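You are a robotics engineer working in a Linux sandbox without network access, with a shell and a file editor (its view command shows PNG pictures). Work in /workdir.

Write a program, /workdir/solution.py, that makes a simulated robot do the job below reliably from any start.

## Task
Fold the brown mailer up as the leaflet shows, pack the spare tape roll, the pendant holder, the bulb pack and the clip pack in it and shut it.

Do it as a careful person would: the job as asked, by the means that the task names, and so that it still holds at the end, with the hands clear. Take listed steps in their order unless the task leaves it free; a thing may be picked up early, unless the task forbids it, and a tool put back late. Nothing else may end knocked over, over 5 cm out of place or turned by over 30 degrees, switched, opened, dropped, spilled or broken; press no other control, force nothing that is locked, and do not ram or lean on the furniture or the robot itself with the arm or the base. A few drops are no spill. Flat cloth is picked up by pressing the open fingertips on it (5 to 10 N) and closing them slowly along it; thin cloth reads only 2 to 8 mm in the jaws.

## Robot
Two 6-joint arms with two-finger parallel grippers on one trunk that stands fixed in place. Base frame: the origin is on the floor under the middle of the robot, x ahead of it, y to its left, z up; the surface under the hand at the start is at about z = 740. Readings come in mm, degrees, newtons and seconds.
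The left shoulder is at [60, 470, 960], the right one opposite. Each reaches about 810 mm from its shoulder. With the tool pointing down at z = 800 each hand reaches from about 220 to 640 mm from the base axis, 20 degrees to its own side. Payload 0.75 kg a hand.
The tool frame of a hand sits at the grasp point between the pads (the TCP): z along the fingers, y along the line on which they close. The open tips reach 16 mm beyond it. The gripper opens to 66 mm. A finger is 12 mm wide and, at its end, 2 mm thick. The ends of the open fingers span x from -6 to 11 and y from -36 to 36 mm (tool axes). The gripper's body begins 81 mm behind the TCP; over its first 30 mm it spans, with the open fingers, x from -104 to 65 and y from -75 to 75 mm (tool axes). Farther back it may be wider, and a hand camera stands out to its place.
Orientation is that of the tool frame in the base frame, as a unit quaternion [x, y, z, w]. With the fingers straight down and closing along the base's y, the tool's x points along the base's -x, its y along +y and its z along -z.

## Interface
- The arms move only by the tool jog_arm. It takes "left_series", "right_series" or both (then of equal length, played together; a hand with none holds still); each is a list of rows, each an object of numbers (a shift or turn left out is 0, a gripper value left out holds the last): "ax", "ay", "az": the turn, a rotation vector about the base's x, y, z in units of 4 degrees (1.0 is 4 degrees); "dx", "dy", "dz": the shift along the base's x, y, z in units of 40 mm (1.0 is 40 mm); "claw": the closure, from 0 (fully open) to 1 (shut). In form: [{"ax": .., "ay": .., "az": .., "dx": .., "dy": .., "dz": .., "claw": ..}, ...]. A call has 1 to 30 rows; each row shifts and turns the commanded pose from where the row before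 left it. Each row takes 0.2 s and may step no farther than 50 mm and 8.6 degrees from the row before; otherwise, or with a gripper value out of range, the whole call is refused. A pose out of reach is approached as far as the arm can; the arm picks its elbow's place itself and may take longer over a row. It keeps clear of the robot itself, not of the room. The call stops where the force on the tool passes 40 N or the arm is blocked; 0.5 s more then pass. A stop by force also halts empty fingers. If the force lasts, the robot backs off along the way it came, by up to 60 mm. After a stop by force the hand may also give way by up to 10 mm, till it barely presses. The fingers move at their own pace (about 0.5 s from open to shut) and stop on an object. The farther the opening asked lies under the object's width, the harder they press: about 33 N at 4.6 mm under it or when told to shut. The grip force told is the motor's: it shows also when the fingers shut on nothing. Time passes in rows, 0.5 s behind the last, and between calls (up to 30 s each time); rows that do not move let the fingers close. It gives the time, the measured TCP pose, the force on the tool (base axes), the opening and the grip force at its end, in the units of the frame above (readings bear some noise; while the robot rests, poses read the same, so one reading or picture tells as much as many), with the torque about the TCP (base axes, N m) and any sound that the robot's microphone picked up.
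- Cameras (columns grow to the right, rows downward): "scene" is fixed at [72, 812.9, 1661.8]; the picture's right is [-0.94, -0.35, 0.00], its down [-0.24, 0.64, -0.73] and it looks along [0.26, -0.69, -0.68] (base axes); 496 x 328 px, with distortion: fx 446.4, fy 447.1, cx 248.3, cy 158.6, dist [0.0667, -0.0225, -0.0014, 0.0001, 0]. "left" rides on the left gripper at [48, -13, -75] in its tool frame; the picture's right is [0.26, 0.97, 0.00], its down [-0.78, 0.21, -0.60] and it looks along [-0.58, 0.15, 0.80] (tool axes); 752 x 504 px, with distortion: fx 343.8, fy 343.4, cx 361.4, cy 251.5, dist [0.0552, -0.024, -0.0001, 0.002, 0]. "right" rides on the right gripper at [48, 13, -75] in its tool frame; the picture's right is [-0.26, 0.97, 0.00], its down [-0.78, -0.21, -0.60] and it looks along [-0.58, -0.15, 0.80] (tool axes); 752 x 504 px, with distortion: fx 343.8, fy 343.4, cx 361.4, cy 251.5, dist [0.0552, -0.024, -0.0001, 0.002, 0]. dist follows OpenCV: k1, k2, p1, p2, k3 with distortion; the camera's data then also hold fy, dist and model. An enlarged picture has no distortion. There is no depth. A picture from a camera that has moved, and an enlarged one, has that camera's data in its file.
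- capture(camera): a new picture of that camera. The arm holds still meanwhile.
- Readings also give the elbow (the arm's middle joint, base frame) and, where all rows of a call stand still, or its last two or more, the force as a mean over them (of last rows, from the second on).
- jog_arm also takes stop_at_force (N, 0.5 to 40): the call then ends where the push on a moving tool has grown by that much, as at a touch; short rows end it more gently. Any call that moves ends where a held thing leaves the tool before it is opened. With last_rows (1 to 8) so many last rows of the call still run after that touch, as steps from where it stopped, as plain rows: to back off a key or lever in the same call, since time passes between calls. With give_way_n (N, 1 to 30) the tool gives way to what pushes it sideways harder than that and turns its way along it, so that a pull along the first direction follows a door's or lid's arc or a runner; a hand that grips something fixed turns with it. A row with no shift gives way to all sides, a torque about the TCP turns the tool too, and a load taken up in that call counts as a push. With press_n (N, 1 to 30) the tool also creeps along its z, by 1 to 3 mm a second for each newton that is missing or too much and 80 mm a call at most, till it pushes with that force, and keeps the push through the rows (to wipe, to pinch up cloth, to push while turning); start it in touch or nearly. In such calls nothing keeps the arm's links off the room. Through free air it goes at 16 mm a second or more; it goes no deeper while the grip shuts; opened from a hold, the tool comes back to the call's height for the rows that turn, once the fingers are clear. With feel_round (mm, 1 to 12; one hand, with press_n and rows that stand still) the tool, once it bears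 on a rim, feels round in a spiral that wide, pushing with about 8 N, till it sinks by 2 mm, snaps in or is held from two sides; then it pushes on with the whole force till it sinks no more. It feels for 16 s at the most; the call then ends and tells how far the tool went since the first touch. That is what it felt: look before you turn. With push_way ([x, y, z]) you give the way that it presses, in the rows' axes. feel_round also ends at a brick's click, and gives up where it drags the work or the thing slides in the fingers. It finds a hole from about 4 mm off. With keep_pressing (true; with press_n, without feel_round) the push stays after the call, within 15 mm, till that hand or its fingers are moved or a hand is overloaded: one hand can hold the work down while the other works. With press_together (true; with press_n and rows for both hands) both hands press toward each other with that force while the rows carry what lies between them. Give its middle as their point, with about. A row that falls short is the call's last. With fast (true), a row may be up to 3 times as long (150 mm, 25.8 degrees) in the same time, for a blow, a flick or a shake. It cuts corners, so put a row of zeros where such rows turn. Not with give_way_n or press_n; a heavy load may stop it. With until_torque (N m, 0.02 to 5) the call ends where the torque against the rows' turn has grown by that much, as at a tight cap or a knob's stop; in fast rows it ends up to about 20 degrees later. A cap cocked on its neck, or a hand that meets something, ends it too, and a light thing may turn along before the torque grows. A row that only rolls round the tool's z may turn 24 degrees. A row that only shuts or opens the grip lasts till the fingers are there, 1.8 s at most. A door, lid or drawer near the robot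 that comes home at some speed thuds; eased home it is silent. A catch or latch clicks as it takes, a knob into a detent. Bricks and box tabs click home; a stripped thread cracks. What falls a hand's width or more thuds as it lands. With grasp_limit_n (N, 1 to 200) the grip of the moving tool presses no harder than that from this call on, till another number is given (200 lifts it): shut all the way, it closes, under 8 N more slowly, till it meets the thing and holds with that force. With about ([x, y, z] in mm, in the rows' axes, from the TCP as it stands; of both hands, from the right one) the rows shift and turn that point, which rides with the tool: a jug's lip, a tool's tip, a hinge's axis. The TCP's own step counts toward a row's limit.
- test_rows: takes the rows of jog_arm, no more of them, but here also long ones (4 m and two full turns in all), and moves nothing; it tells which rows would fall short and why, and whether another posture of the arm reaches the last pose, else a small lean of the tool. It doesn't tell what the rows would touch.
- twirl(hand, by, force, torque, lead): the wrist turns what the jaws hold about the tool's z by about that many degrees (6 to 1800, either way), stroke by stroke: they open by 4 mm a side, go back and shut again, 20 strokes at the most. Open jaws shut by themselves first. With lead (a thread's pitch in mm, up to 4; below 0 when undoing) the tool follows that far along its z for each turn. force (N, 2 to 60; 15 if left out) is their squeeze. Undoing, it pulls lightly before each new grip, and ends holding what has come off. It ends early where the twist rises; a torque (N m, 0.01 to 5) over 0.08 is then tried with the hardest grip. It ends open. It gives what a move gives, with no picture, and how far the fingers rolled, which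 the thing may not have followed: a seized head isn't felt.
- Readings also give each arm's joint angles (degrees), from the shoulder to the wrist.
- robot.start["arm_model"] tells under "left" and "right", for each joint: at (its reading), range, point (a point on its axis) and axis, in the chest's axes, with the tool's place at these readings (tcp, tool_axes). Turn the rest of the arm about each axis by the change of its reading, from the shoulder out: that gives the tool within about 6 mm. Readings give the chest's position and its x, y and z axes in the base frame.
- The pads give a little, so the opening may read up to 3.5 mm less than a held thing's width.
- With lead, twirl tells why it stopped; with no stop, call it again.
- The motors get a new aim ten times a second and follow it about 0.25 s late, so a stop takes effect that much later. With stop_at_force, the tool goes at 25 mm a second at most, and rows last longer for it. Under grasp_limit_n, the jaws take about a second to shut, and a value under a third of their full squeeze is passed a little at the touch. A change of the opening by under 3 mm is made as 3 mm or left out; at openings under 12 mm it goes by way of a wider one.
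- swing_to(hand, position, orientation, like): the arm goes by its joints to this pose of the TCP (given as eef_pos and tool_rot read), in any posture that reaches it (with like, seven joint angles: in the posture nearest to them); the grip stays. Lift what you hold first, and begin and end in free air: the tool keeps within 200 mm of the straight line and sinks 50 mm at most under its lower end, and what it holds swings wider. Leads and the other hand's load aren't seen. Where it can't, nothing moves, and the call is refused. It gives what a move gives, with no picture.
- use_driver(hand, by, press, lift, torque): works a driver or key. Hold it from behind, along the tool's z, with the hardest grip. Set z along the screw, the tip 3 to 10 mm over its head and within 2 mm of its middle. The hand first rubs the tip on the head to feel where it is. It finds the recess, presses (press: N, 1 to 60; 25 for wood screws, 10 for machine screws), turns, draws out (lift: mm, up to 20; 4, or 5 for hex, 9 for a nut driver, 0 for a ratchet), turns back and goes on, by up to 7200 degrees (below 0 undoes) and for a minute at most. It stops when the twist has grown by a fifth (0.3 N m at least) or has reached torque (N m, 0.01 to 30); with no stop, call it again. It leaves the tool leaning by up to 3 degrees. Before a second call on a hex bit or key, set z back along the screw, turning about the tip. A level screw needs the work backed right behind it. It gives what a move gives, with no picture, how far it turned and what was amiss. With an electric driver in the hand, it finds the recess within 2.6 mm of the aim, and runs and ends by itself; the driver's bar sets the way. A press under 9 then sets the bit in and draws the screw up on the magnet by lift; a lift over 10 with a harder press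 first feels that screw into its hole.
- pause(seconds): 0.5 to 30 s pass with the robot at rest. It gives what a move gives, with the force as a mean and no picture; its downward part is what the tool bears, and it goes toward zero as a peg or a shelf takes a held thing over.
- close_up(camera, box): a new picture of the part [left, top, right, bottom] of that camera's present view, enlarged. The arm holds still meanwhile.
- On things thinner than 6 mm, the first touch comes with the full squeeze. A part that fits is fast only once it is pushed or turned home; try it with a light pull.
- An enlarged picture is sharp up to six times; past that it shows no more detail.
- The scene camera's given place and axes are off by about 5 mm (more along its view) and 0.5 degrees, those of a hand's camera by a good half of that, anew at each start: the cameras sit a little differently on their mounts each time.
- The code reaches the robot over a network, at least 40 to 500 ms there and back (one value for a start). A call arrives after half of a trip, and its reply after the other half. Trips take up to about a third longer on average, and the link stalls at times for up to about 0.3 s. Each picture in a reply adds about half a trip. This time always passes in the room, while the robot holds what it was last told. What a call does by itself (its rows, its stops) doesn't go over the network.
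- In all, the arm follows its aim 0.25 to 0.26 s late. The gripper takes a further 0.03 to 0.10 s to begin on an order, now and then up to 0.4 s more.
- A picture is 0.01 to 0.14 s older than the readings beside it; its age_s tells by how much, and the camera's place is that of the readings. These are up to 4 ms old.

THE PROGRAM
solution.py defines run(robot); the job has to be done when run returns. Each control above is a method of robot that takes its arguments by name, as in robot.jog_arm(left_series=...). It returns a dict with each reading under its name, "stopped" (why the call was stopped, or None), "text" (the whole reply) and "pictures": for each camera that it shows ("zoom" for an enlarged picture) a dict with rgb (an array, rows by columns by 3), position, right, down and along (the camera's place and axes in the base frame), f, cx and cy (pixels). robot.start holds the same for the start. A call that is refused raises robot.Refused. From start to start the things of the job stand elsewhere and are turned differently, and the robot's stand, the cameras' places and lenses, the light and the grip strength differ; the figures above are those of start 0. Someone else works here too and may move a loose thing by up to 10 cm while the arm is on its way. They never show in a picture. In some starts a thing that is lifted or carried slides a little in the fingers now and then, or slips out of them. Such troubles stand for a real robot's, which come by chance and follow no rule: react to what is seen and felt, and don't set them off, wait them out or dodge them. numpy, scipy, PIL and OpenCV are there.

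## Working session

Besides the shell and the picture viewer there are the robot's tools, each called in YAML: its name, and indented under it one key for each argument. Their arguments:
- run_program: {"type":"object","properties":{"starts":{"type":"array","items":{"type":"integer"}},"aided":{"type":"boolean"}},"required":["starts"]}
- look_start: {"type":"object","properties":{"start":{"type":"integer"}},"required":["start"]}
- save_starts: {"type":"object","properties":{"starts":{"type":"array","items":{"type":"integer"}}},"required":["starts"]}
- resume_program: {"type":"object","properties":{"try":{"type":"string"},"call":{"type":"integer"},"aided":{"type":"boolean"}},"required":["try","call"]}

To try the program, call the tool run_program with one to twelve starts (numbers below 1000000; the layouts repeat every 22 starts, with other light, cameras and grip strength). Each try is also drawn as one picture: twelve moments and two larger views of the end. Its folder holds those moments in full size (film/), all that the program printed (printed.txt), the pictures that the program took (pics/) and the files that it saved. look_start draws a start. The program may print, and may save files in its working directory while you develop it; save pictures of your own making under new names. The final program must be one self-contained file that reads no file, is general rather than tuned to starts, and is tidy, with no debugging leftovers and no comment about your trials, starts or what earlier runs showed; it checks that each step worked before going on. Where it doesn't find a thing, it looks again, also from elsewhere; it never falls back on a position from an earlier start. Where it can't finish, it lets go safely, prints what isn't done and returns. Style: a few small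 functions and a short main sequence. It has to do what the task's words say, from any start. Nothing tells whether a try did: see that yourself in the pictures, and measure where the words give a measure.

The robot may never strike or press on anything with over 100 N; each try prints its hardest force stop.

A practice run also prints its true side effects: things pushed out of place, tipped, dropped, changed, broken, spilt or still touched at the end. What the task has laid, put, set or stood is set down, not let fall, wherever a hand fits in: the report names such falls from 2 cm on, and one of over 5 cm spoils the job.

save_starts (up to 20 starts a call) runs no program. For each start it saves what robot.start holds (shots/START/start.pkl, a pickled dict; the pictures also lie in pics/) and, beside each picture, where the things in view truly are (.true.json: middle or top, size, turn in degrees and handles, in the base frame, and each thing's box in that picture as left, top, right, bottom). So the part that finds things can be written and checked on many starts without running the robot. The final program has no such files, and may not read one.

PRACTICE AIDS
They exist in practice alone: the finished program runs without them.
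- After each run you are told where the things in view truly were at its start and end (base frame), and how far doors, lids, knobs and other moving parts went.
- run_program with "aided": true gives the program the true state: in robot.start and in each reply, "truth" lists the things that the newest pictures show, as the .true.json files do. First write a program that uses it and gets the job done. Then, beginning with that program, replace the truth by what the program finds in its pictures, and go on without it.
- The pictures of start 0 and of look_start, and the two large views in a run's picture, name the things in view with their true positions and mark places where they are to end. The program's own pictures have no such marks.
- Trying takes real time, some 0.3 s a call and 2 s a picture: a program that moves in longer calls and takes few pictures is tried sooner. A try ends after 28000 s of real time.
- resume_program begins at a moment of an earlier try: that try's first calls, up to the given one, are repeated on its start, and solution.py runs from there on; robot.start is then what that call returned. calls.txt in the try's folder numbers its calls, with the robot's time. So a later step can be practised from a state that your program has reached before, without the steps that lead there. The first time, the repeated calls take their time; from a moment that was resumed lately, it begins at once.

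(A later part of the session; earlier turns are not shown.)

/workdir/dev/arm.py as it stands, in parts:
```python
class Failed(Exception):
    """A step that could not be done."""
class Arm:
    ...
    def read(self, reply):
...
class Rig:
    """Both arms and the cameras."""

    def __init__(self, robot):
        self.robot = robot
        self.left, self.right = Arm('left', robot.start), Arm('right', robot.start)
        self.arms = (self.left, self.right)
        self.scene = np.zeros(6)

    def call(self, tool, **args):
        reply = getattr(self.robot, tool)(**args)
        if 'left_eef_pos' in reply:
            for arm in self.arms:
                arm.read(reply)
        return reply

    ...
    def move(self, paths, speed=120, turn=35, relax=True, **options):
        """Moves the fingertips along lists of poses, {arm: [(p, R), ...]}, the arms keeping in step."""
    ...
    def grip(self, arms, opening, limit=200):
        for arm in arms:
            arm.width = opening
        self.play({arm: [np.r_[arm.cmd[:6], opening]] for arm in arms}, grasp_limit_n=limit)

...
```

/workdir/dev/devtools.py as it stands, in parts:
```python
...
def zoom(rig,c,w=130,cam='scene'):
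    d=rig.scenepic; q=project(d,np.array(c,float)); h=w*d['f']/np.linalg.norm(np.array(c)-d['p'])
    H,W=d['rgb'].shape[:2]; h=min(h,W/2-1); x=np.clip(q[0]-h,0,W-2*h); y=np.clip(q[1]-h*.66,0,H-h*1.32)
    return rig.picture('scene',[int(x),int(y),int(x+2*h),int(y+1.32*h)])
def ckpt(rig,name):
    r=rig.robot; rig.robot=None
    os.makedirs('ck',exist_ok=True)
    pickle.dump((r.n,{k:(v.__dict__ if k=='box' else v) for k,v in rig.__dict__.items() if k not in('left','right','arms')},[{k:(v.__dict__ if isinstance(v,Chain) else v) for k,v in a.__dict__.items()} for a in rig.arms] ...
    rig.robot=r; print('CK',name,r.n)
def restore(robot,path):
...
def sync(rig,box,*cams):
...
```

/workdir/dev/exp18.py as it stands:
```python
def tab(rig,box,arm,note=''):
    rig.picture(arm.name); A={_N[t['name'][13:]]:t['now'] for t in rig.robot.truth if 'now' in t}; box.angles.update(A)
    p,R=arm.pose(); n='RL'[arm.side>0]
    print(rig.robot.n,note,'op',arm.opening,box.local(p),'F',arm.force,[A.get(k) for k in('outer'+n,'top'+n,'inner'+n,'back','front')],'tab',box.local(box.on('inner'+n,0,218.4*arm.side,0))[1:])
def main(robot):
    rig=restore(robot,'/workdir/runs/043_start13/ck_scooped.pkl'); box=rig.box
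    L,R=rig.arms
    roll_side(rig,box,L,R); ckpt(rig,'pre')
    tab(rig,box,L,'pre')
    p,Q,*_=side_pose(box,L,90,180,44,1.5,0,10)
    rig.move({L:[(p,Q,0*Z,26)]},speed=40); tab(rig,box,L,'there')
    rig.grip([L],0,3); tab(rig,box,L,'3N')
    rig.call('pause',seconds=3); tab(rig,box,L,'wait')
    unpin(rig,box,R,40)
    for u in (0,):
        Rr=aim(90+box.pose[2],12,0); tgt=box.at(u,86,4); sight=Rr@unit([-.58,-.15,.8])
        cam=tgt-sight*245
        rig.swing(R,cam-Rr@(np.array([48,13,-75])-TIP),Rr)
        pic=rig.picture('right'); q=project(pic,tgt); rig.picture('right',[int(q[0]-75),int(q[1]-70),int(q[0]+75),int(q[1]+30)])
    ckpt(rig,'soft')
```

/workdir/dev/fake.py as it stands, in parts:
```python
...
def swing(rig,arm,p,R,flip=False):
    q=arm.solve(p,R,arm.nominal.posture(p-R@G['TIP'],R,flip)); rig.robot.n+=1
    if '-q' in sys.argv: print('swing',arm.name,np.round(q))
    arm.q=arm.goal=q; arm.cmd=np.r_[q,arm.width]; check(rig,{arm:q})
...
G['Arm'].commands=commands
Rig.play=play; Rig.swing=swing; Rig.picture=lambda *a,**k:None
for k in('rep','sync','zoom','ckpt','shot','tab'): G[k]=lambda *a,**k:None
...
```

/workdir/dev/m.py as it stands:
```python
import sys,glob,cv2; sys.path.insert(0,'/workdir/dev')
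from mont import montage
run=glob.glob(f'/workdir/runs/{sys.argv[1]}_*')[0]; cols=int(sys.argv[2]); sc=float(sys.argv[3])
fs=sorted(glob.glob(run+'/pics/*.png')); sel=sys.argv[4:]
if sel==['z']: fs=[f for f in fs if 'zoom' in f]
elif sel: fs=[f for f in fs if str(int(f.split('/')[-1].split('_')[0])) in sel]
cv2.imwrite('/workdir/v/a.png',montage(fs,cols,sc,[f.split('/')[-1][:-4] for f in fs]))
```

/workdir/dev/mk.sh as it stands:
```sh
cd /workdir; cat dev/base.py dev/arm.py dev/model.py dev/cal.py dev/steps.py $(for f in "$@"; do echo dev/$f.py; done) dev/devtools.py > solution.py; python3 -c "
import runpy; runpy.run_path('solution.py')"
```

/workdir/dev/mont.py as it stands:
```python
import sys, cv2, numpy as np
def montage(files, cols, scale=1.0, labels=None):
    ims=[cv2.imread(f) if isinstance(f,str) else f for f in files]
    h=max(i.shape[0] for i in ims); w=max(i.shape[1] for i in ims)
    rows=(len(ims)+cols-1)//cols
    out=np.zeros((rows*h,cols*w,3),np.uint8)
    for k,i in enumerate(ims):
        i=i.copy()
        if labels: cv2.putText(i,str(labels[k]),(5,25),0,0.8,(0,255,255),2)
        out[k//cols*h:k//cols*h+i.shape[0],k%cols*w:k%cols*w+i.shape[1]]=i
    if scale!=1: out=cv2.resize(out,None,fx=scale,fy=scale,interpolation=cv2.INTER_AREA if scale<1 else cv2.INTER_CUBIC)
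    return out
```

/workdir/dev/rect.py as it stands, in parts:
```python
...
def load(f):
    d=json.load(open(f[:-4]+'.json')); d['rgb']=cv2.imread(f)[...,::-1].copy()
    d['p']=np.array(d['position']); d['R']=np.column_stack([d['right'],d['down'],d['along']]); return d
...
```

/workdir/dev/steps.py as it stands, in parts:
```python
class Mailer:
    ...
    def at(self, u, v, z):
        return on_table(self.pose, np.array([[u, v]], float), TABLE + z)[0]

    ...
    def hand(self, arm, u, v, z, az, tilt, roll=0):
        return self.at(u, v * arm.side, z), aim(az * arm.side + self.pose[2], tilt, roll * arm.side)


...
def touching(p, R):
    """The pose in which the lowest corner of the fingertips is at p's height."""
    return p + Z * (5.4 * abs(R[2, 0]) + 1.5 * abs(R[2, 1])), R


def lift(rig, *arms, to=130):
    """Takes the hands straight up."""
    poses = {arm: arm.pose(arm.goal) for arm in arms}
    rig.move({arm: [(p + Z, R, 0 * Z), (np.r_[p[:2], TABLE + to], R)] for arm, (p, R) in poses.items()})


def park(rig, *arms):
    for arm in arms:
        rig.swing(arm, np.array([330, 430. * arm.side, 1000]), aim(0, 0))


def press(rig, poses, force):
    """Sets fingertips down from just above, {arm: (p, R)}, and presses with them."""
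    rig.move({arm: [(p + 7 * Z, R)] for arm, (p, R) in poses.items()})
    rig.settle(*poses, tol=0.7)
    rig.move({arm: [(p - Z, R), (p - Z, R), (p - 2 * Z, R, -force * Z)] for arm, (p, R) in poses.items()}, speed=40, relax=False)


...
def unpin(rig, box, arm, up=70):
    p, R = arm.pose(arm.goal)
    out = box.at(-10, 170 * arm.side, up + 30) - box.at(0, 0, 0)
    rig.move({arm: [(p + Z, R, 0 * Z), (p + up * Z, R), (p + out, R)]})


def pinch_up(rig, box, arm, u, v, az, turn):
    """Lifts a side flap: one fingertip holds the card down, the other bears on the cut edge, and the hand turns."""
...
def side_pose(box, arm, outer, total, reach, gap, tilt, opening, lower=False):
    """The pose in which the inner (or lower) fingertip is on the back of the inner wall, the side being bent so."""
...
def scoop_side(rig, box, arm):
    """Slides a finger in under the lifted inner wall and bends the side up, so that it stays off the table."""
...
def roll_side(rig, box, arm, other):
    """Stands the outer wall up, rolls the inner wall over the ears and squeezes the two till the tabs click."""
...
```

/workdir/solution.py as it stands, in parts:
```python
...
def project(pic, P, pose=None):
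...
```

resume_program:
  try: "043_start13"
  call: 366
  aided: true

```text
start 13: the program ran to its end; ended at 563 s after 17 calls; force stops 0; side effects: spares left side is still touched; spares left inner is still touched; picture: runs/048_start13/film.png
truly, at the start (base frame, mm): brown mailer middle [342.0, -2.0, 741.0], turned -79.0 degrees; spare tape roll middle [335.0, 346.0, 748.0], turned 62.0 degrees; brown mailer inside top [346.0, -1.0, 743.0], turned -79.0 degrees; pendant holder middle [542.0, 233.0, 756.0], turned -69.0 degrees; bulb pack middle [413.0, -310.0, 755.0], turned -80.0 degrees; clip pack middle [509.0, -315.0, 751.0], turned -84.0 degrees; brown mailer right outer wall middle [366.0, -122.0, 741.0], turned to -0.0 degrees (shut 90.0, open 0.0); brown mailer right front ear middle [282.0, -131.0, 741.0], turned to -0.0 degrees (shut 90.0, open 0.0); brown mailer right wall top middle [372.0, -154.0, 741.0], turned to 0.0 degrees (shut 90.0, open 0.0); brown mailer right inner wall middle [378.0, -185.0, 741.0], turned to 0.0 degrees (shut 90.0, open 0.0); brown mailer right back ear middle [447.0, -98.0, 741.0], turned to 0.0 degrees (shut 90.0, open 0.0); brown mailer front wall middle [259.0, -18.0, 741.0], turned to 0.0 degrees (shut 90.0, open 0.0); brown mailer back wall middle [427.0, 14.0, 741.0], turned to -0.0 degrees (shut 90.0, open 0.0); brown mailer right lid wing middle [529.0, -71.0, 741.0], turned to 0.0 degrees (shut 90.0, open 0.0); brown mailer left front ear middle [238.0, 95.0, 741.0], turned to -0.0 degrees (shut 90.0, open 0.0); brown mailer left outer wall middle [319.0, 118.0, 741.0], turned to -0.0 degrees (shut 90.0, open 0.0)
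truly, at the end (base frame, mm): brown mailer middle [391.0, -4.0, 742.0], turned -88.0 degrees; brown mailer inside top [395.0, -4.0, 743.0], turned -88.0 degrees; pendant holder middle [542.0, 233.0, 756.0], turned -69.0 degrees; bulb pack middle [411.0, -319.0, 755.0], turned -78.0 degrees; clip pack middle [509.0, -315.0, 751.0], turned -84.0 degrees; brown mailer left inner wall middle [387.0, 79.0, 773.0], turned to 100.7 degrees (shut 90.0, open 0.0); brown mailer left outer wall middle [387.0, 89.0, 771.0], turned to 89.3 degrees (shut 90.0, open 0.0); brown mailer left front ear middle [352.0, 84.0, 772.0], turned to 89.4 degrees (shut 90.0, open 0.0); brown mailer left wall top middle [387.0, 86.0, 801.0], turned to 72.3 degrees (shut 90.0, open 0.0); brown mailer front wall middle [331.0, -7.0, 770.0], turned to 83.3 degrees (shut 90.0, open 0.0); brown mailer right front ear middle [359.0, -99.0, 772.0], turned to 81.4 degrees (shut 90.0, open 0.0); brown mailer lid middle [462.0, -1.0, 853.0], turned to -0.8 degrees (shut 90.0, open 0.0); brown mailer back wall middle [451.0, -2.0, 770.0], turned to 82.8 degrees (shut 90.0, open 0.0); brown mailer left lid wing middle [458.0, 102.0, 854.0], turned to 0.3 degrees (shut 90.0, open 0.0); brown mailer right back ear middle [431.0, -99.0, 772.0], turned to 76.3 degrees (shut 90.0, open 0.0); brown mailer right lid wing middle [467.0, -105.0, 854.0], turned to -0.3 degrees (shut 90.0, open 0.0)
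truly, parts that move: brown mailer right outer wall turns from 90 (shut) to 0 (open) degrees: -0 at the start, -0 to 0.1 on the way, 0.1 at the end; brown mailer right front ear turns from 90 (shut) to 0 (open) degrees: -0 at the start, -0 to 81.4 on the way, 81.4 at the end; brown mailer right wall top turns from 90 (shut) to 0 (open) degrees: 0 at the start, -0.2 to 0 on the way, -0.2 at the end; brown mailer right inner wall turns from 90 (shut) to 0 (open) degrees: 0 at the start, 0 to 0.2 on the way, 0.2 at the end; brown mailer right back ear turns from 90 (shut) to 0 (open) degrees: 0 at the start, 0 to 76.3 on the way, 76.3 at the end; brown mailer front wall turns from 90 (shut) to 0 (open) degrees: 0 at the start, 0 to 83.3 on the way, 83.3 at the end; brown mailer back wall turns from 90 (shut) to 0 (open) degrees: -0 at the start, -0 to 83 on the way, 82.8 at the end; brown mailer right lid wing turns from 90 (shut) to 0 (open) degrees: 0 at the start, -0.3 to 0 on the way, -0.3 at the end
369 l 56.6 [-4,65,85] [0,105,45] F[-3,6,2] M[390, -6, 741] y2 t0 back=80 bearL=102 bearR=76 fearL=106 fearR=81 front=82 innerL=19 outerL=92 topL=29
371 l 35.5 [-1,61,42] [1,96,37] F[-2,5,5] M[390, -6, 741] y2 t0 back=82 bearL=89 bearR=76 fearL=89 fearR=81 front=83 innerL=55 outerL=87 topL=77
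CK pre 372
373 pre op 25.8 [-5.  82.2 21. ] F [-2.2  4.7  2.9] [88.6, 80.1, 79.6, 82.9, 83.3] tab [65.8  5.1]
375 there op 26.0 [-5.1 87.3 17.3] F [ 0.  -2.5 -1.6] [88.9, 81.8, 85.4, 83.0, 83.3] tab [73.2  2.4]
377 3N op 16.9 [-5.2 86.  17.8] F [-0.1 -3.4 -3.3] [89.1, 75.4, 95.3, 83.0, 83.3] tab [76.9  2.3]
379 wait op 14.8 [-5.2 86.5 17.9] F [ 1.2 -5.   0. ] [89.3, 72.4, 100.5, 83.0, 83.3] tab [79.3  2.2]
CK soft 383
```

```bash
cd /workdir; ls runs/048_start13/pics | tail -4; python3 dev/m.py 048 1 1.3 z
```

```text
434_right.json
434_right.png
436_zoom.json
436_zoom.png
```

View /workdir/v/a.png

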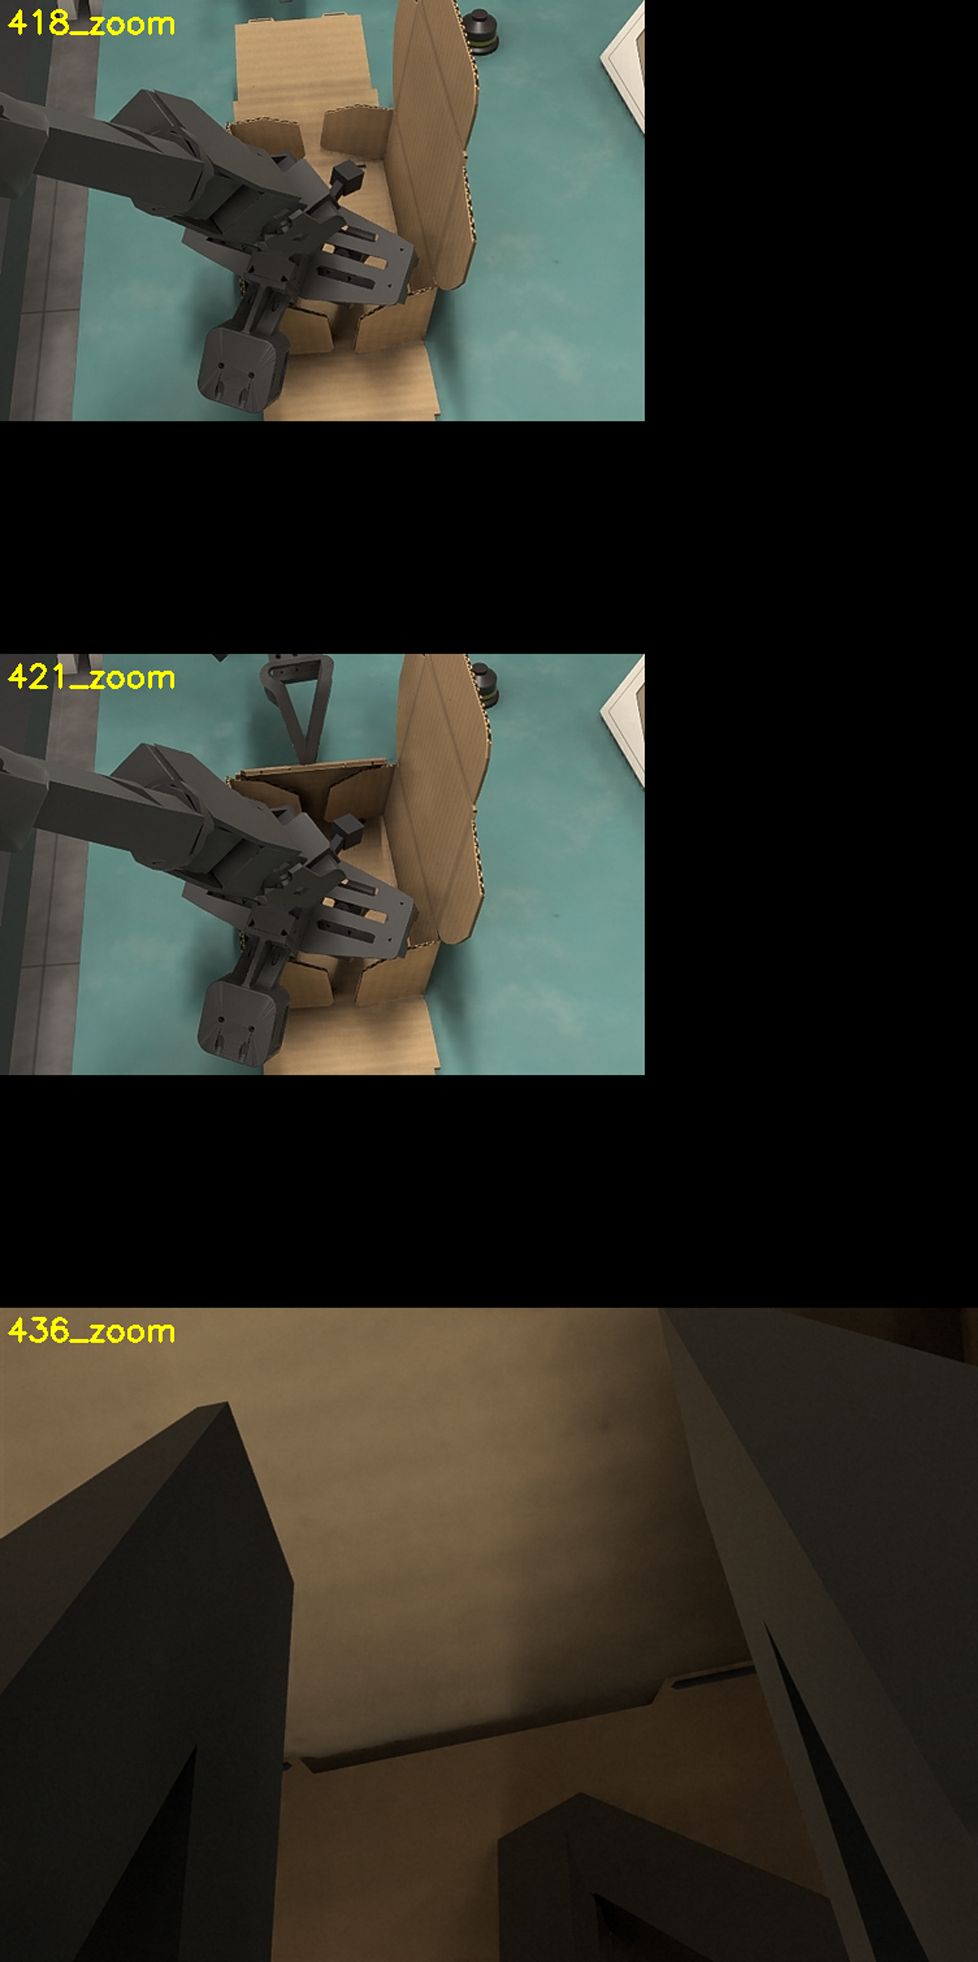

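```bash
cd /workdir; python3 - <<'E'
s=open('/workdir/dev/exp18.py').read()
t=s[:s.index('def main')]
open('/workdir/dev/devtools.py','a').write(t)
E
cat > dev/exp19.py <<'E'
def main(robot):
    rig=restore(robot,'/workdir/runs/048_start13/ck_pre.pkl'); box=rig.box
    L,R=rig.arms
    p,Q,*_=side_pose(box,L,90,180,36,1.5,0,10)
    rig.move({L:[(p,Q,0*Z,26)]},speed=40)
    for f in (6,8,10,13):
        rig.grip([L],0,f); rig.call('pause',seconds=2); tab(rig,box,L,f'{f}N')
    for k in (3,6,9):
        rig.move({L:[(p-k*Z,Q,-min(8*k/3+5,28)*Z)]*2},speed=20,relax=False); tab(rig,box,L,f'drag{k}')
    rig.call('pause',seconds=5); tab(rig,box,L,'wait')
    rig.move({L:[(p-9*Z,Q,0*Z)]*2},speed=20,relax=False); tab(rig,box,L,'unload')
    rig.grip([L],22); tab(rig,box,L,'open')
E
sh dev/mk.sh exp19;  python3 dev/fake.py -q
```

```text
dry ok, rows 14
  main:727 hands-4
  main:729 hands-4 lfinger-outerL-4 lfinger-topL-1 lfinger-innerL-1 lfinger-fearL0
  main:731 hands-7 lfinger-outerL-7 lfinger-topL-8 lfinger-innerL-8 lfinger-fearL-6
  main:733 hands-7 lfinger-outerL-7 lfinger-topL-8 lfinger-innerL-8 lfinger-fearL-6
  main:734 hands-7
```

resume_program:
  try: "048_start13"
  call: 372
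  aided: true

```text
start 13: the program ran to its end; ended at 576 s after 25 calls; force stops 0; side effects: spares is still touched; spares front is still touched; picture: runs/049_start13/film.png
truly, at the start (base frame, mm): brown mailer middle [342.0, -2.0, 741.0], turned -79.0 degrees; spare tape roll middle [335.0, 346.0, 748.0], turned 62.0 degrees; brown mailer inside top [346.0, -1.0, 743.0], turned -79.0 degrees; pendant holder middle [542.0, 233.0, 756.0], turned -69.0 degrees; bulb pack middle [413.0, -310.0, 755.0], turned -80.0 degrees; clip pack middle [509.0, -315.0, 751.0], turned -84.0 degrees; brown mailer right outer wall middle [366.0, -122.0, 741.0], turned to -0.0 degrees (shut 90.0, open 0.0); brown mailer right front ear middle [282.0, -131.0, 741.0], turned to -0.0 degrees (shut 90.0, open 0.0); brown mailer right wall top middle [372.0, -154.0, 741.0], turned to 0.0 degrees (shut 90.0, open 0.0); brown mailer right inner wall middle [378.0, -185.0, 741.0], turned to 0.0 degrees (shut 90.0, open 0.0); brown mailer right back ear middle [447.0, -98.0, 741.0], turned to 0.0 degrees (shut 90.0, open 0.0); brown mailer front wall middle [259.0, -18.0, 741.0], turned to 0.0 degrees (shut 90.0, open 0.0); brown mailer back wall middle [427.0, 14.0, 741.0], turned to -0.0 degrees (shut 90.0, open 0.0); brown mailer right lid wing middle [529.0, -71.0, 741.0], turned to 0.0 degrees (shut 90.0, open 0.0); brown mailer left front ear middle [238.0, 95.0, 741.0], turned to -0.0 degrees (shut 90.0, open 0.0); brown mailer left outer wall middle [319.0, 118.0, 741.0], turned to -0.0 degrees (shut 90.0, open 0.0)
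truly, at the end (base frame, mm): brown mailer middle [391.0, -6.0, 741.0], turned -89.0 degrees; spare tape roll middle [334.0, 346.0, 748.0], turned 62.0 degrees; brown mailer inside top [395.0, -6.0, 743.0], turned -89.0 degrees; pendant holder middle [542.0, 233.0, 756.0], turned -69.0 degrees; bulb pack middle [411.0, -319.0, 755.0], turned -78.0 degrees; clip pack middle [509.0, -315.0, 751.0], turned -84.0 degrees; brown mailer left outer wall middle [389.0, 88.0, 771.0], turned to 89.6 degrees (shut 90.0, open 0.0); brown mailer left inner wall middle [389.0, 81.0, 772.0], turned to 100.1 degrees (shut 90.0, open 0.0); brown mailer left front ear middle [356.0, 83.0, 771.0], turned to 89.5 degrees (shut 90.0, open 0.0); brown mailer left wall top middle [389.0, 84.0, 800.0], turned to 79.1 degrees (shut 90.0, open 0.0); brown mailer right front ear middle [360.0, -100.0, 771.0], turned to 81.4 degrees (shut 90.0, open 0.0); brown mailer front wall middle [333.0, -7.0, 770.0], turned to 86.7 degrees (shut 90.0, open 0.0); brown mailer right back ear middle [427.0, -101.0, 770.0], turned to 76.3 degrees (shut 90.0, open 0.0); brown mailer back wall middle [449.0, -5.0, 771.0], turned to 87.6 degrees (shut 90.0, open 0.0); brown mailer right outer wall middle [394.0, -128.0, 742.0], turned to 0.2 degrees (shut 90.0, open 0.0); brown mailer left lid wing middle [450.0, 99.0, 855.0], turned to 0.3 degrees (shut 90.0, open 0.0)
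truly, parts that move: brown mailer right outer wall turns from 90 (shut) to 0 (open) degrees: -0 at the start, -0 to 0.2 on the way, 0.2 at the end; brown mailer right front ear turns from 90 (shut) to 0 (open) degrees: -0 at the start, -0 to 81.4 on the way, 81.4 at the end; brown mailer right wall top turns from 90 (shut) to 0 (open) degrees: 0 at the start, -0.2 to 0 on the way, -0.2 at the end; brown mailer right inner wall turns from 90 (shut) to 0 (open) degrees: 0 at the start, 0 to 0 on the way, 0 at the end; brown mailer right back ear turns from 90 (shut) to 0 (open) degrees: 0 at the start, 0 to 76.3 on the way, 76.3 at the end; brown mailer front wall turns from 90 (shut) to 0 (open) degrees: 0 at the start, 0 to 86.7 on the way, 86.7 at the end; brown mailer back wall turns from 90 (shut) to 0 (open) degrees: -0 at the start, -0 to 87.6 on the way, 87.6 at the end; brown mailer right lid wing turns from 90 (shut) to 0 (open) degrees: 0 at the start, 0 to 0 on the way, 0 at the end
376 6N op 13.5 [-5.7 87.8 22.6] F [ 0.3 -3.4 -1.2] [89.4, 71.7, 101.8, 83.0, 83.3] tab [80.   2.2]
379 8N op 11.2 [-5.3 88.3 22.5] F [-0.8 -0.1  2.9] [90.1, 69.1, 107.9, 83.0, 83.3] tab [83.7  2.1]
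382 10N op 8.7 [-5.1 89.5 22.4] F [ 0.6 -3.  -0.3] [90.0, 69.4, 110.6, 83.0, 83.3] tab [86.8  2. ]
385 13N op 8.4 [-5.1 89.7 22.4] F [ 2.1 -2.7  0.3] [90.0, 69.4, 110.7, 83.0, 83.3] tab [87.  2.]
387 drag3 op 8.6 [-5.1 89.7 22.1] F [ 3.1  1.3 22.1] [89.9, 71.7, 108.4, 83.0, 83.3] tab [86.9  1.7]
389 drag6 op 9.7 [-8.8 90.2 14.5] F [ 8.6 -5.3 16.2] [89.7, 77.6, 102.8, 83.1, 83.3] tab [87.  1.]
391 drag9 op 10.1 [-15.4  90.5   5.6] F [ 9.2 -7.1 18.4] [89.7, 78.6, 101.8, 83.1, 83.3] tab [87.   0.9]
  ! 392 heard: click, click
393 wait op 9.3 [-16.6  90.5   4. ] F [ 9.2 -7.1 23.1] [89.6, 80.4, 100.0, 86.1, 85.8] tab [86.9  0.7]
395 unload op 8.9 [-10.1  89.1   6.4] F [-0.6 -4.2 -0.1] [89.6, 80.3, 100.0, 86.3, 83.0] tab [86.8  0.7]
397 open op 22.0 [-6.2 90.8  7.3] F [-0.4  0.5 -1.2] [89.6, 79.1, 100.1, 87.6, 86.7] tab [85.7  0.9]
```

```bash
cd /workdir
python3 - <<'E'
import pickle
L=pickle.load(open('/workdir/runs/049_start13/log.pkl','rb'))
for n,k,a,o in L:
    if n==392: print([k for k in o]); print(o['text'][-500:] if 0 else [l for l in o['text'].split('\n') if 'heard' in l], o.get('heard'))
E
tail -12 dev/steps.py; cat dev/exp16.py
```

```text
['stopped', 'text', 'time_s', 'left_eef_pos', 'left_tool_rot', 'left_force', 'left_mean force', 'left_wrist_torque', 'left_opening', 'left_grasp_force', 'left_joint angles', 'left_elbow', 'right_eef_pos', 'right_tool_rot', 'right_force', 'right_mean force', 'right_wrist_torque', 'right_opening', 'right_grasp_force', 'right_joint angles', 'right_elbow', 'chest position', 'chest axes', 'heard', 'truth']
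['heard: click, click'] click, click


def roll_side(rig, box, arm, other):
    """Stands the outer wall up, rolls the inner wall over the ears and squeezes the two till the tabs click."""
    pose = lambda outer, total, tilt, opening=None, gap=1.5, reach=35: side_pose(box, arm, outer, total, reach, gap, tilt, opening)
    rig.move({arm: [pose(20, 18, 52, 10, 20, 72), pose(20, 18, 52, 10, 16), pose(32, 28, 52, 10, 4), pose(50, 40, 50, 30),
                    pose(70, 52, 48, 50), pose(86, 62, 45, 56)]}, speed=60, relax=False)
    rep(rig, box, arm, 1)
    rig.move({arm: [pose(90, total, tilt) for total, tilt in ((75, 36), (90, 28), (105, 20), (120, 14), (135, 9))]}, speed=40, relax=False)
    rep(rig, box, arm)
    p, R, *_ = pose(90, 160, 0, reach=43)
    rig.move({arm: [pose(90, 148, 4, reach=38), (p, R, -3 * Z, 26), (p, R), (p, R)]}, speed=40, relax=False)
def main(robot):
    rig=restore(robot,'/workdir/runs/042_start13/ck_earsright.pkl'); box=rig.box
    L,R=rig.arms; box.angles.update(back=91,front=82,bearL=74,fearL=86,bearR=76,fearR=82)
    park(rig,R); pinch_up(rig,box,L,-8,215.4,180,28); park(rig,L); sync(rig,box)
    pin(rig,box,R,2,28,-60,30,180,14,20)
    scoop_side(rig,box,L); ckpt(rig,'scooped')
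    roll_side(rig,box,L,R)
    rig.grip([L],40); lift(rig,L); park(rig,L); unpin(rig,box,R); park(rig,R); sync(rig,box); ckpt(rig,'sideL')
    zoom(rig,box.at(0,0,40),200)
```

```bash
cd /workdir; python3 - <<'E'
s=open('/workdir/dev/arm.py').read()
s=s.replace("""        reply = getattr(self.robot, tool)(**args)
""","""        reply = getattr(self.robot, tool)(**args)
        self.clicks += str(reply.get('heard')).count('click')
""").replace("""    \"\"\"Both arms and the cameras.\"\"\"
""","""    \"\"\"Both arms and the cameras.\"\"\"
    clicks = 0
""")
open('/workdir/dev/arm.py','w').write(s)
s=open('/workdir/dev/steps.py').read()
s=s.replace("def roll_side(rig, box, arm, other):","def roll_side(rig, box, arm):")
s+='''

def latch_side(rig, box, arm):
    """Squeezes the double wall and strokes it downwards till both tabs have clicked into their slots."""
    pose = lambda reach: side_pose(box, arm, 90, 180, reach, 1.5, 0, 9)[:2]
    heard = rig.clicks
    for squeeze in (13, 16, 19):
        rig.move({arm: [(*pose(33), 0 * Z, 20)]}, speed=40)
        rig.grip([arm], 0, squeeze)
        rig.call('pause', seconds=2)
        tab(rig, box, arm, 'squeezed')
        rig.move({arm: [(*pose(35), -16 * Z), (*pose(48), -16 * Z)]}, speed=4, relax=False)
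        tab(rig, box, arm, 'stroked')
        rig.move({arm: [(*pose(48), 0 * Z)] * 2}, relax=False)
        rig.grip([arm], 20)
        tab(rig, box, arm, 'open')
        if rig.clicks > heard:
            break
    rig.grip([arm], 30, 200)
    lift(rig, arm, to=80)
    if rig.clicks == heard:
        raise Failed('the tabs did not click')


def press_side(rig, box, arm):
    """Presses the top of a double wall down."""
    rig.grip([arm], 0)
    press(rig, {arm: box.hand(arm, 0, 89, 62, -90, 0, 0)}, 20)
    rig.call('pause', seconds=3)
    tab(rig, box, arm, 'pressed')
    lift(rig, arm, to=100)
    tab(rig, box, arm, 'free')


def hold_side(rig, box, arm):
    """Grips a finished side wall."""
    p, R = box.hand(arm, 0, 90, 35, -90, 0, -90)
    rig.grip([arm], 36)
    rig.swing(arm, p + 70 * Z, R)
    rig.move({arm: [(p, R)]})
    rig.grip([arm], 0, 20)
'''
open('/workdir/dev/steps.py','w').write(s)
E
cat > dev/exp20.py <<'E'
def main(robot):
    rig=restore(robot,'/workdir/runs/048_start13/ck_pre.pkl'); box=rig.box
    L,R=rig.arms
    latch_side(rig,box,L); unpin(rig,box,R); park(rig,R); press_side(rig,box,L); park(rig,L); sync(rig,box); ckpt(rig,'sideL')
    pinch_up(rig,box,R,-8,215.4,180,36); park(rig,R); sync(rig,box)
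    hold_side(rig,box,L)
    scoop_side(rig,box,R); roll_side(rig,box,R); latch_side(rig,box,R); 
    rig.grip([L],40,200); lift(rig,L); park(rig,L); press_side(rig,box,R); park(rig,R); sync(rig,box); ckpt(rig,'sides')
    zoom(rig,box.at(0,0,40),200)
E
sh dev/mk.sh exp20; sed -i "s/^Rig.play=play;/Rig.clicks=property(lambda s:s.robot.n); Rig.call=lambda *a,**k:{}; Rig.play=play;/" dev/fake.py; python3 dev/fake.py -q
```

```text
swing right [  8. -14. 113.   1.  82.  12.]
swing left [  8. -15. 114.  -0.  82.   5.]
swing right [  39.   23.   98.    3.   59. -141.]
swing right [  8. -14. 113.   1.  82.  12.]
swing left [49. 37. 74. -0. 71. 48.]
swing right [ 12.  28. 118.  77.  59. -46.]
swing left [  8. -15. 114.  -0.  82.   5.]
swing right [  8. -14. 113.   1.  82.  12.]
dry ok, rows 228
  main:769/latch_side:732 hands-7
  main:769/latch_side:733 hands-3 lfinger-outerL-1
  main:769/latch_side:736 hands-8 lfinger-outerL-8 lfinger-topL-8 lfinger-innerL-7 lfinger-fearL-7
  main:769/latch_side:738 hands-8 lfinger-outerL-8 lfinger-topL-8 lfinger-innerL-7 lfinger-fearL-7
  main:769/latch_side:739 hands-8
  main:769/latch_side:743 hands-8
  main:769/latch_side:744/lift:512 hands-8
  main:769/unpin:553 hands-7
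  main:769/press_side:752/press:522 ldummy-tuck-7 lrail-lid-10 lrail-tuck-17 lrail-wingL-3
  main:769/press_side:752/press:524 lrail-lid-17 lrail-tuck-17 lrail-wingL-12
  main:769/press_side:755/lift:512 lrail-lid-17 lrail-tuck-17 lrail-wingL-11
  main:770/pinch_up:570 rcam-wingR-3 rfinger-bearR-4 rfinger-fearR-6
  main:770/pinch_up:574 rfinger-bearR-7 rfinger-fearR-9 rcam-wingR-4
  main:771/hold_side:764 ldummy-tuck-14 ldummy-lid-14 ldummy-wingL-7
  main:771/hold_side:765 ldummy-lid-14 ldummy-tuck-14 ldummy-wingL-7
  main:772/roll_side:724 rfinger-outerR-1 rfinger-topR-1 rfinger-fearR-2
  main:772/latch_side:733 rfinger-outerR-1
  main:772/latch_side:736 rfinger-outerR-8 rfinger-topR-8 rfinger-innerR-7 rfinger-fearR-8
  main:772/latch_side:738 rfinger-outerR-8 rfinger-topR-8 rfinger-innerR-7 rfinger-fearR-8
  main:773 ldummy-lid-14 ldummy-tuck-14 ldummy-wingL-7
  main:773/lift:512 ldummy-lid-13 ldummy-tuck-14 ldummy-wingL-6
  main:773/press_side:752/press:522 rdummy-tuck-7 rrail-lid-10 rrail-tuck-17 rrail-wingR-3
  main:773/press_side:752/press:524 rrail-lid-17 rrail-tuck-17 rrail-wingR-12
  main:773/press_side:755/lift:512 rrail-lid-17 rrail-tuck-17 rrail-wingR-11
```

```bash
cd /workdir; python3 - <<'E'
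s=open('/workdir/dev/steps.py').read()
s=s.replace("""    press(rig, {arm: box.hand(arm, 0, 89, 62, -90, 0, 0)}, 20)
""","""    press(rig, {arm: touching(box.at(-4, 89 * arm.side, 62), side_pose(box, arm, 90, 180, 0, 0, 0, 9)[1])}, 20)
""").replace("""    p, R = box.hand(arm, 0, 90, 35, -90, 0, -90)
""","""    p, R, *_ = side_pose(box, arm, 90, 180, 25, 1.5, 0, 9)
""").replace("""    rig.grip([arm], 0)
    press(rig, {arm: touching""","""    rig.grip([arm], 0)
    press(rig, {arm: touching""")
open('/workdir/dev/steps.py','w').write(s)
E
sed -i 's/180,36)/180,30)/' dev/exp20.py; sh dev/mk.sh exp20; python3 dev/fake.py | grep -v latch_side
```

```text
dry ok, rows 201
  main:769/unpin:553 hands-7
  main:770/pinch_up:570 rcam-wingR-3
  main:770/pinch_up:574 rfinger-bearR-1 rfinger-fearR-2 rcam-wingR-4
  main:772/roll_side:724 rfinger-outerR-1 rfinger-topR-1 rfinger-fearR-2
```

resume_program:
  try: "048_start13"
  call: 372
  aided: true

```text
start 13: the program ran to its end; ended at 621 s after 50 calls; force stops 1, the hardest at 46 N; side effects: spares left side is still touched; spares left inner is still touched; sp bulb is still touched; picture: runs/050_start13/film.png
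truly, at the start (base frame, mm): brown mailer middle [342.0, -2.0, 741.0], turned -79.0 degrees; spare tape roll middle [335.0, 346.0, 748.0], turned 62.0 degrees; brown mailer inside top [346.0, -1.0, 743.0], turned -79.0 degrees; pendant holder middle [542.0, 233.0, 756.0], turned -69.0 degrees; bulb pack middle [413.0, -310.0, 755.0], turned -80.0 degrees; clip pack middle [509.0, -315.0, 751.0], turned -84.0 degrees; brown mailer right outer wall middle [366.0, -122.0, 741.0], turned to -0.0 degrees (shut 90.0, open 0.0); brown mailer right front ear middle [282.0, -131.0, 741.0], turned to -0.0 degrees (shut 90.0, open 0.0); brown mailer right wall top middle [372.0, -154.0, 741.0], turned to 0.0 degrees (shut 90.0, open 0.0); brown mailer right inner wall middle [378.0, -185.0, 741.0], turned to 0.0 degrees (shut 90.0, open 0.0); brown mailer right back ear middle [447.0, -98.0, 741.0], turned to 0.0 degrees (shut 90.0, open 0.0); brown mailer front wall middle [259.0, -18.0, 741.0], turned to 0.0 degrees (shut 90.0, open 0.0); brown mailer back wall middle [427.0, 14.0, 741.0], turned to -0.0 degrees (shut 90.0, open 0.0); brown mailer right lid wing middle [529.0, -71.0, 741.0], turned to 0.0 degrees (shut 90.0, open 0.0); brown mailer left front ear middle [238.0, 95.0, 741.0], turned to -0.0 degrees (shut 90.0, open 0.0); brown mailer left outer wall middle [319.0, 118.0, 741.0], turned to -0.0 degrees (shut 90.0, open 0.0)
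truly, at the end (base frame, mm): brown mailer middle [390.0, -5.0, 742.0], turned -89.0 degrees; spare tape roll middle [334.0, 346.0, 748.0], turned 62.0 degrees; brown mailer inside top [394.0, -5.0, 743.0], turned -89.0 degrees; pendant holder middle [542.0, 233.0, 756.0], turned -69.0 degrees; bulb pack middle [412.0, -319.0, 755.0], turned -78.0 degrees; clip pack middle [509.0, -315.0, 751.0], turned -84.0 degrees; brown mailer left wall top middle [388.0, 85.0, 800.0], turned to 92.5 degrees (shut 90.0, open 0.0); brown mailer left outer wall middle [388.0, 88.0, 772.0], turned to 89.6 degrees (shut 90.0, open 0.0); brown mailer left inner wall middle [388.0, 82.0, 771.0], turned to 88.0 degrees (shut 90.0, open 0.0); brown mailer left back ear middle [420.0, 86.0, 771.0], turned to 89.5 degrees (shut 90.0, open 0.0); brown mailer right inner wall middle [395.0, -191.0, 744.0], turned to 4.5 degrees (shut 90.0, open 0.0); brown mailer right wall top middle [394.0, -160.0, 742.0], turned to 0.2 degrees (shut 90.0, open 0.0); brown mailer left lid wing middle [448.0, 99.0, 856.0], turned to 0.3 degrees (shut 90.0, open 0.0); brown mailer front wall middle [333.0, -7.0, 771.0], turned to 88.3 degrees (shut 90.0, open 0.0); brown mailer right outer wall middle [393.0, -127.0, 742.0], turned to 0.2 degrees (shut 90.0, open 0.0); brown mailer back wall middle [447.0, -4.0, 771.0], turned to 88.2 degrees (shut 90.0, open 0.0)
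truly, parts that move: brown mailer right outer wall turns from 90 (shut) to 0 (open) degrees: -0 at the start, -0.1 to 0.2 on the way, 0.2 at the end; brown mailer right front ear turns from 90 (shut) to 0 (open) degrees: -0 at the start, -0 to 82.4 on the way, 81.6 at the end; brown mailer right wall top turns from 90 (shut) to 0 (open) degrees: 0 at the start, -0.2 to 11.1 on the way, 0.2 at the end; brown mailer right inner wall turns from 90 (shut) to 0 (open) degrees: 0 at the start, 0 to 21.6 on the way, 4.5 at the end; brown mailer right back ear turns from 90 (shut) to 0 (open) degrees: 0 at the start, 0 to 78.1 on the way, 76.4 at the end; brown mailer front wall turns from 90 (shut) to 0 (open) degrees: 0 at the start, 0 to 88.3 on the way, 88.3 at the end; brown mailer back wall turns from 90 (shut) to 0 (open) degrees: -0 at the start, -0 to 88.2 on the way, 88.2 at the end; brown mailer right lid wing turns from 90 (shut) to 0 (open) degrees: 0 at the start, -0.3 to 0 on the way, -0.3 at the end
376 squeezed op 8.6 [-5.3 89.1 26.8] F [-0.3  0.5 -0.6] [90.0, 69.5, 110.5, 83.5, 83.6] tab [86.8  2. ]
  ! 377 heard: click, click
378 stroked op 9.1 [-7.8 89.2 14.6] F [ 3.2  1.3 19.8] [89.6, 80.2, 100.2, 83.5, 83.6] tab [86.9  0.7]
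381 open op 19.8 [-5.4 87.5 11.5] F [-2.7  4.8  1.3] [89.6, 79.2, 100.0, 87.7, 86.4] tab [85.7  0.9]
394 pressed op 0.0 [-7.7 89.7 62.1] F [ 9.9 -3.9 25.4] [89.6, 93.6, 86.8, 88.2, 88.2] tab [86.8 -0.9]
396 free op 0.0 [-3.  88.1 99.6] F [ 0.5 -1.1 -0.6] [89.5, 92.4, 86.9, 88.2, 88.2] tab [85.7 -0.7]
400 sync [386.7  -5.7   2.8] 0 bearR=76 fearR=81 innerL=87 outerL=90 topL=92
CK sideL 400
410 r 59.1 [-8,-155,4] [-9,-207,31] F[-3,-12,18] M[390, -5, 742] y1 t0 back=88 bearR=78 fearR=82 innerL=87 innerR=22 topR=11
415 sync [390.1  -4.9   1.1] 0 bearR=76 fearR=82 innerL=87 innerR=4 topL=92
  !stopped 422 stopped in row 5 (right hand): the force on the tool passed its limit at 46 N (the reading
['main:772', 'scoop_side:707', 'move:264', 'play:254'] <run_path>.Failed: a move was stopped: stopped in row 5 (right hand): the force on the tool passed its limit at 46 N (the readings are from after the
```

```bash
cd /workdir
python3 - <<'E'
import sys,glob,cv2,json,numpy as np; sys.path.insert(0,'dev')
from mont import montage
fs=[glob.glob(f'shots/{i}/pics/*_scene.png')[0] for i in range(22)]
cv2.imwrite('v/a.png',montage(fs[:12],4,.85,[str(i) for i in range(12)]))
print({t['foot_top_z'][0] for f in fs for t in json.load(open(f[:-4]+'.true.json'))['things'] if 'foot_top_z' in t})
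E
```

```text
{740.0}
```

View /workdir/v/a.png

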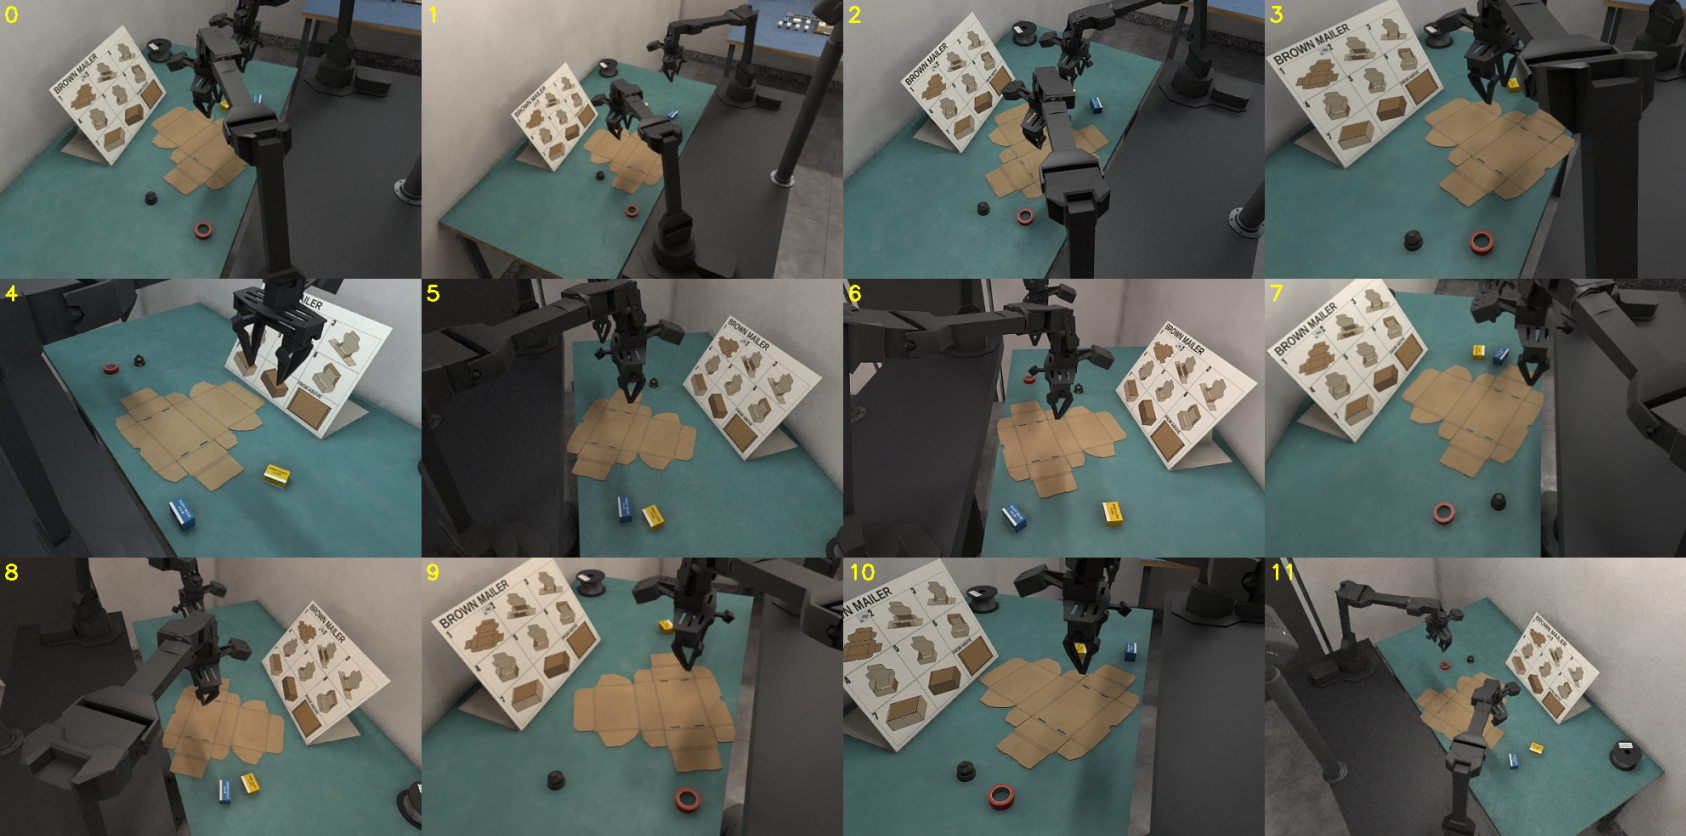

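```bash
cd /workdir; cat > dev/top.py <<'E'
import sys,glob,cv2,json,numpy as np; sys.path.insert(0,'/workdir/dev')
exec(open('/workdir/solution.py').read().split('# -------------')[0])
def load(f):
    d=json.load(open(f[:-4]+'.json')); d['rgb']=cv2.imread(f)[...,::-1].copy()
    for k in('position','right','down','along'): d[k]=np.array(d[k])
    d['p']=d['position']; d['R']=np.column_stack([d['right'],d['down'],d['along']]); return d
def topview(pic,s=4):
    y,x=np.meshgrid(np.arange(900,-900,-s),np.arange(1000,100,-s))
    q=project(pic,np.stack([x,y,x*0+740],-1)).astype(np.float32)
    im=cv2.remap(pic['rgb'][...,::-1],q[...,0],q[...,1],cv2.INTER_LINEAR)
    for yy in(-600,-400,0,400,600): im[::3,int((900-yy)/s)]=(0,0,255)
    for xx in(200,400,600,800): im[int((1000-xx)/s),::3]=(0,0,255)
    return im
if __name__=='__main__':
    ims=[topview(load(glob.glob(f'/workdir/shots/{i}/pics/*_scene.png')[0])) for i in(1,11,8,10,4,7)]
    cv2.imwrite('/workdir/v/a.png',np.vstack([np.hstack(ims[:3]),np.hstack(ims[3:])]))
E
python3 dev/top.py; python3 - <<'E'
import glob,json,numpy as np
for i in range(22):
    T={}
    for f in glob.glob(f'/workdir/shots/{i}/pics/*.true.json'):
        T.update({t['name']:t for t in json.load(open(f))['things']})
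    print(i,*[f"{n.split()[-2][:4]}({t['centre'][0]:.0f},{t['centre'][1]:.0f},{t['yaw']:.0f})" for n,t in sorted(T.items()) if 'size' in t and 'centre' in t])
E
```

```text
0 brow(358,-53,-112) bulb(312,-340,-80) clip(409,-285,-117) pend(480,215,-91) tape(296,263,49)
1 brow(351,22,-91) bulb(334,-284,-98) clip(497,-294,-97) pend(469,210,-87) tape(274,319,29)
2 brow(385,-14,-120) bulb(346,-307,-50) clip(467,-321,-92) pend(467,252,-96) tape(342,218,58)
3 brow(339,-46,-110) bulb(290,-326,-65) clip(435,-323,-53) pend(429,298,-126) tape(300,248,7)
4 brow(377,-142,-85) bulb(259,-378,-94) clip(486,-414,-62) pend(450,220,-118) tape(355,234,52)
5 brow(331,-2,-116) bulb(325,-324,-93) clip(391,-355,-75) pend(525,221,-121) tape(445,275,79)
6 brow(333,-27,-75) bulb(277,-307,-54) clip(507,-306,-88) pend(492,252,-58) tape(299,341,41)
7 brow(347,-49,-111) bulb(345,-287,-111) clip(419,-302,-86) pend(310,228,-81) tape(432,273,16)
8 brow(358,-41,-124) bulb(329,-311,-111) clip(406,-312,-90) pend(512,288,-108) tape(303,340,47)
9 brow(353,-7,-67) bulb(392,-300,-95) clip(468,-333,-51) pend(553,310,-114) tape(281,275,51)
10 brow(369,-35,-116) bulb(261,-312,-85) clip(404,-287,-84) pend(536,221,-60) tape(446,261,64)
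11 brow(341,20,-68) bulb(416,-295,-118) clip(532,-299,-57) pend(567,281,-67) tape(438,314,45)
12 brow(327,-6,-95) bulb(318,-304,-64) clip(446,-303,-118) pend(467,268,-91) tape(378,311,45)
13 brow(342,-2,-79) bulb(413,-310,-80) clip(509,-315,-84) pend(542,233,-69) tape(335,346,62)
14 brow(333,39,-89) bulb(322,-309,-49) clip(491,-306,-85) pend(520,266,-108) tape(296,328,11)
15 brow(334,21,-119) bulb(425,-323,-89) clip(545,-309,-58) pend(506,210,-51) tape(385,315,34)
16 brow(319,-15,-98) bulb(390,-317,-78) clip(510,-336,-76) pend(573,224,-89) tape(346,342,30)
17 brow(361,-25,-112) bulb(260,-316,-103) clip(400,-300,-119) pend(330,219,-53) tape(409,278,56)
18 brow(337,35,-96) bulb(269,-301,-60) clip(449,-279,-89) pend(451,358,-108) tape(367,341,29)
19 brow(333,6,-78) bulb(303,-324,-99) clip(563,-303,-97) pend(518,300,-75) tape(432,309,24)
20 brow(371,-36,-119) bulb(397,-319,-50) clip(539,-288,-47) pend(448,248,-121) tape(277,285,49)
21 brow(332,23,-88) bulb(328,-321,-71) clip(422,-297,-90) pend(460,289,-75) tape(372,321,73)
```

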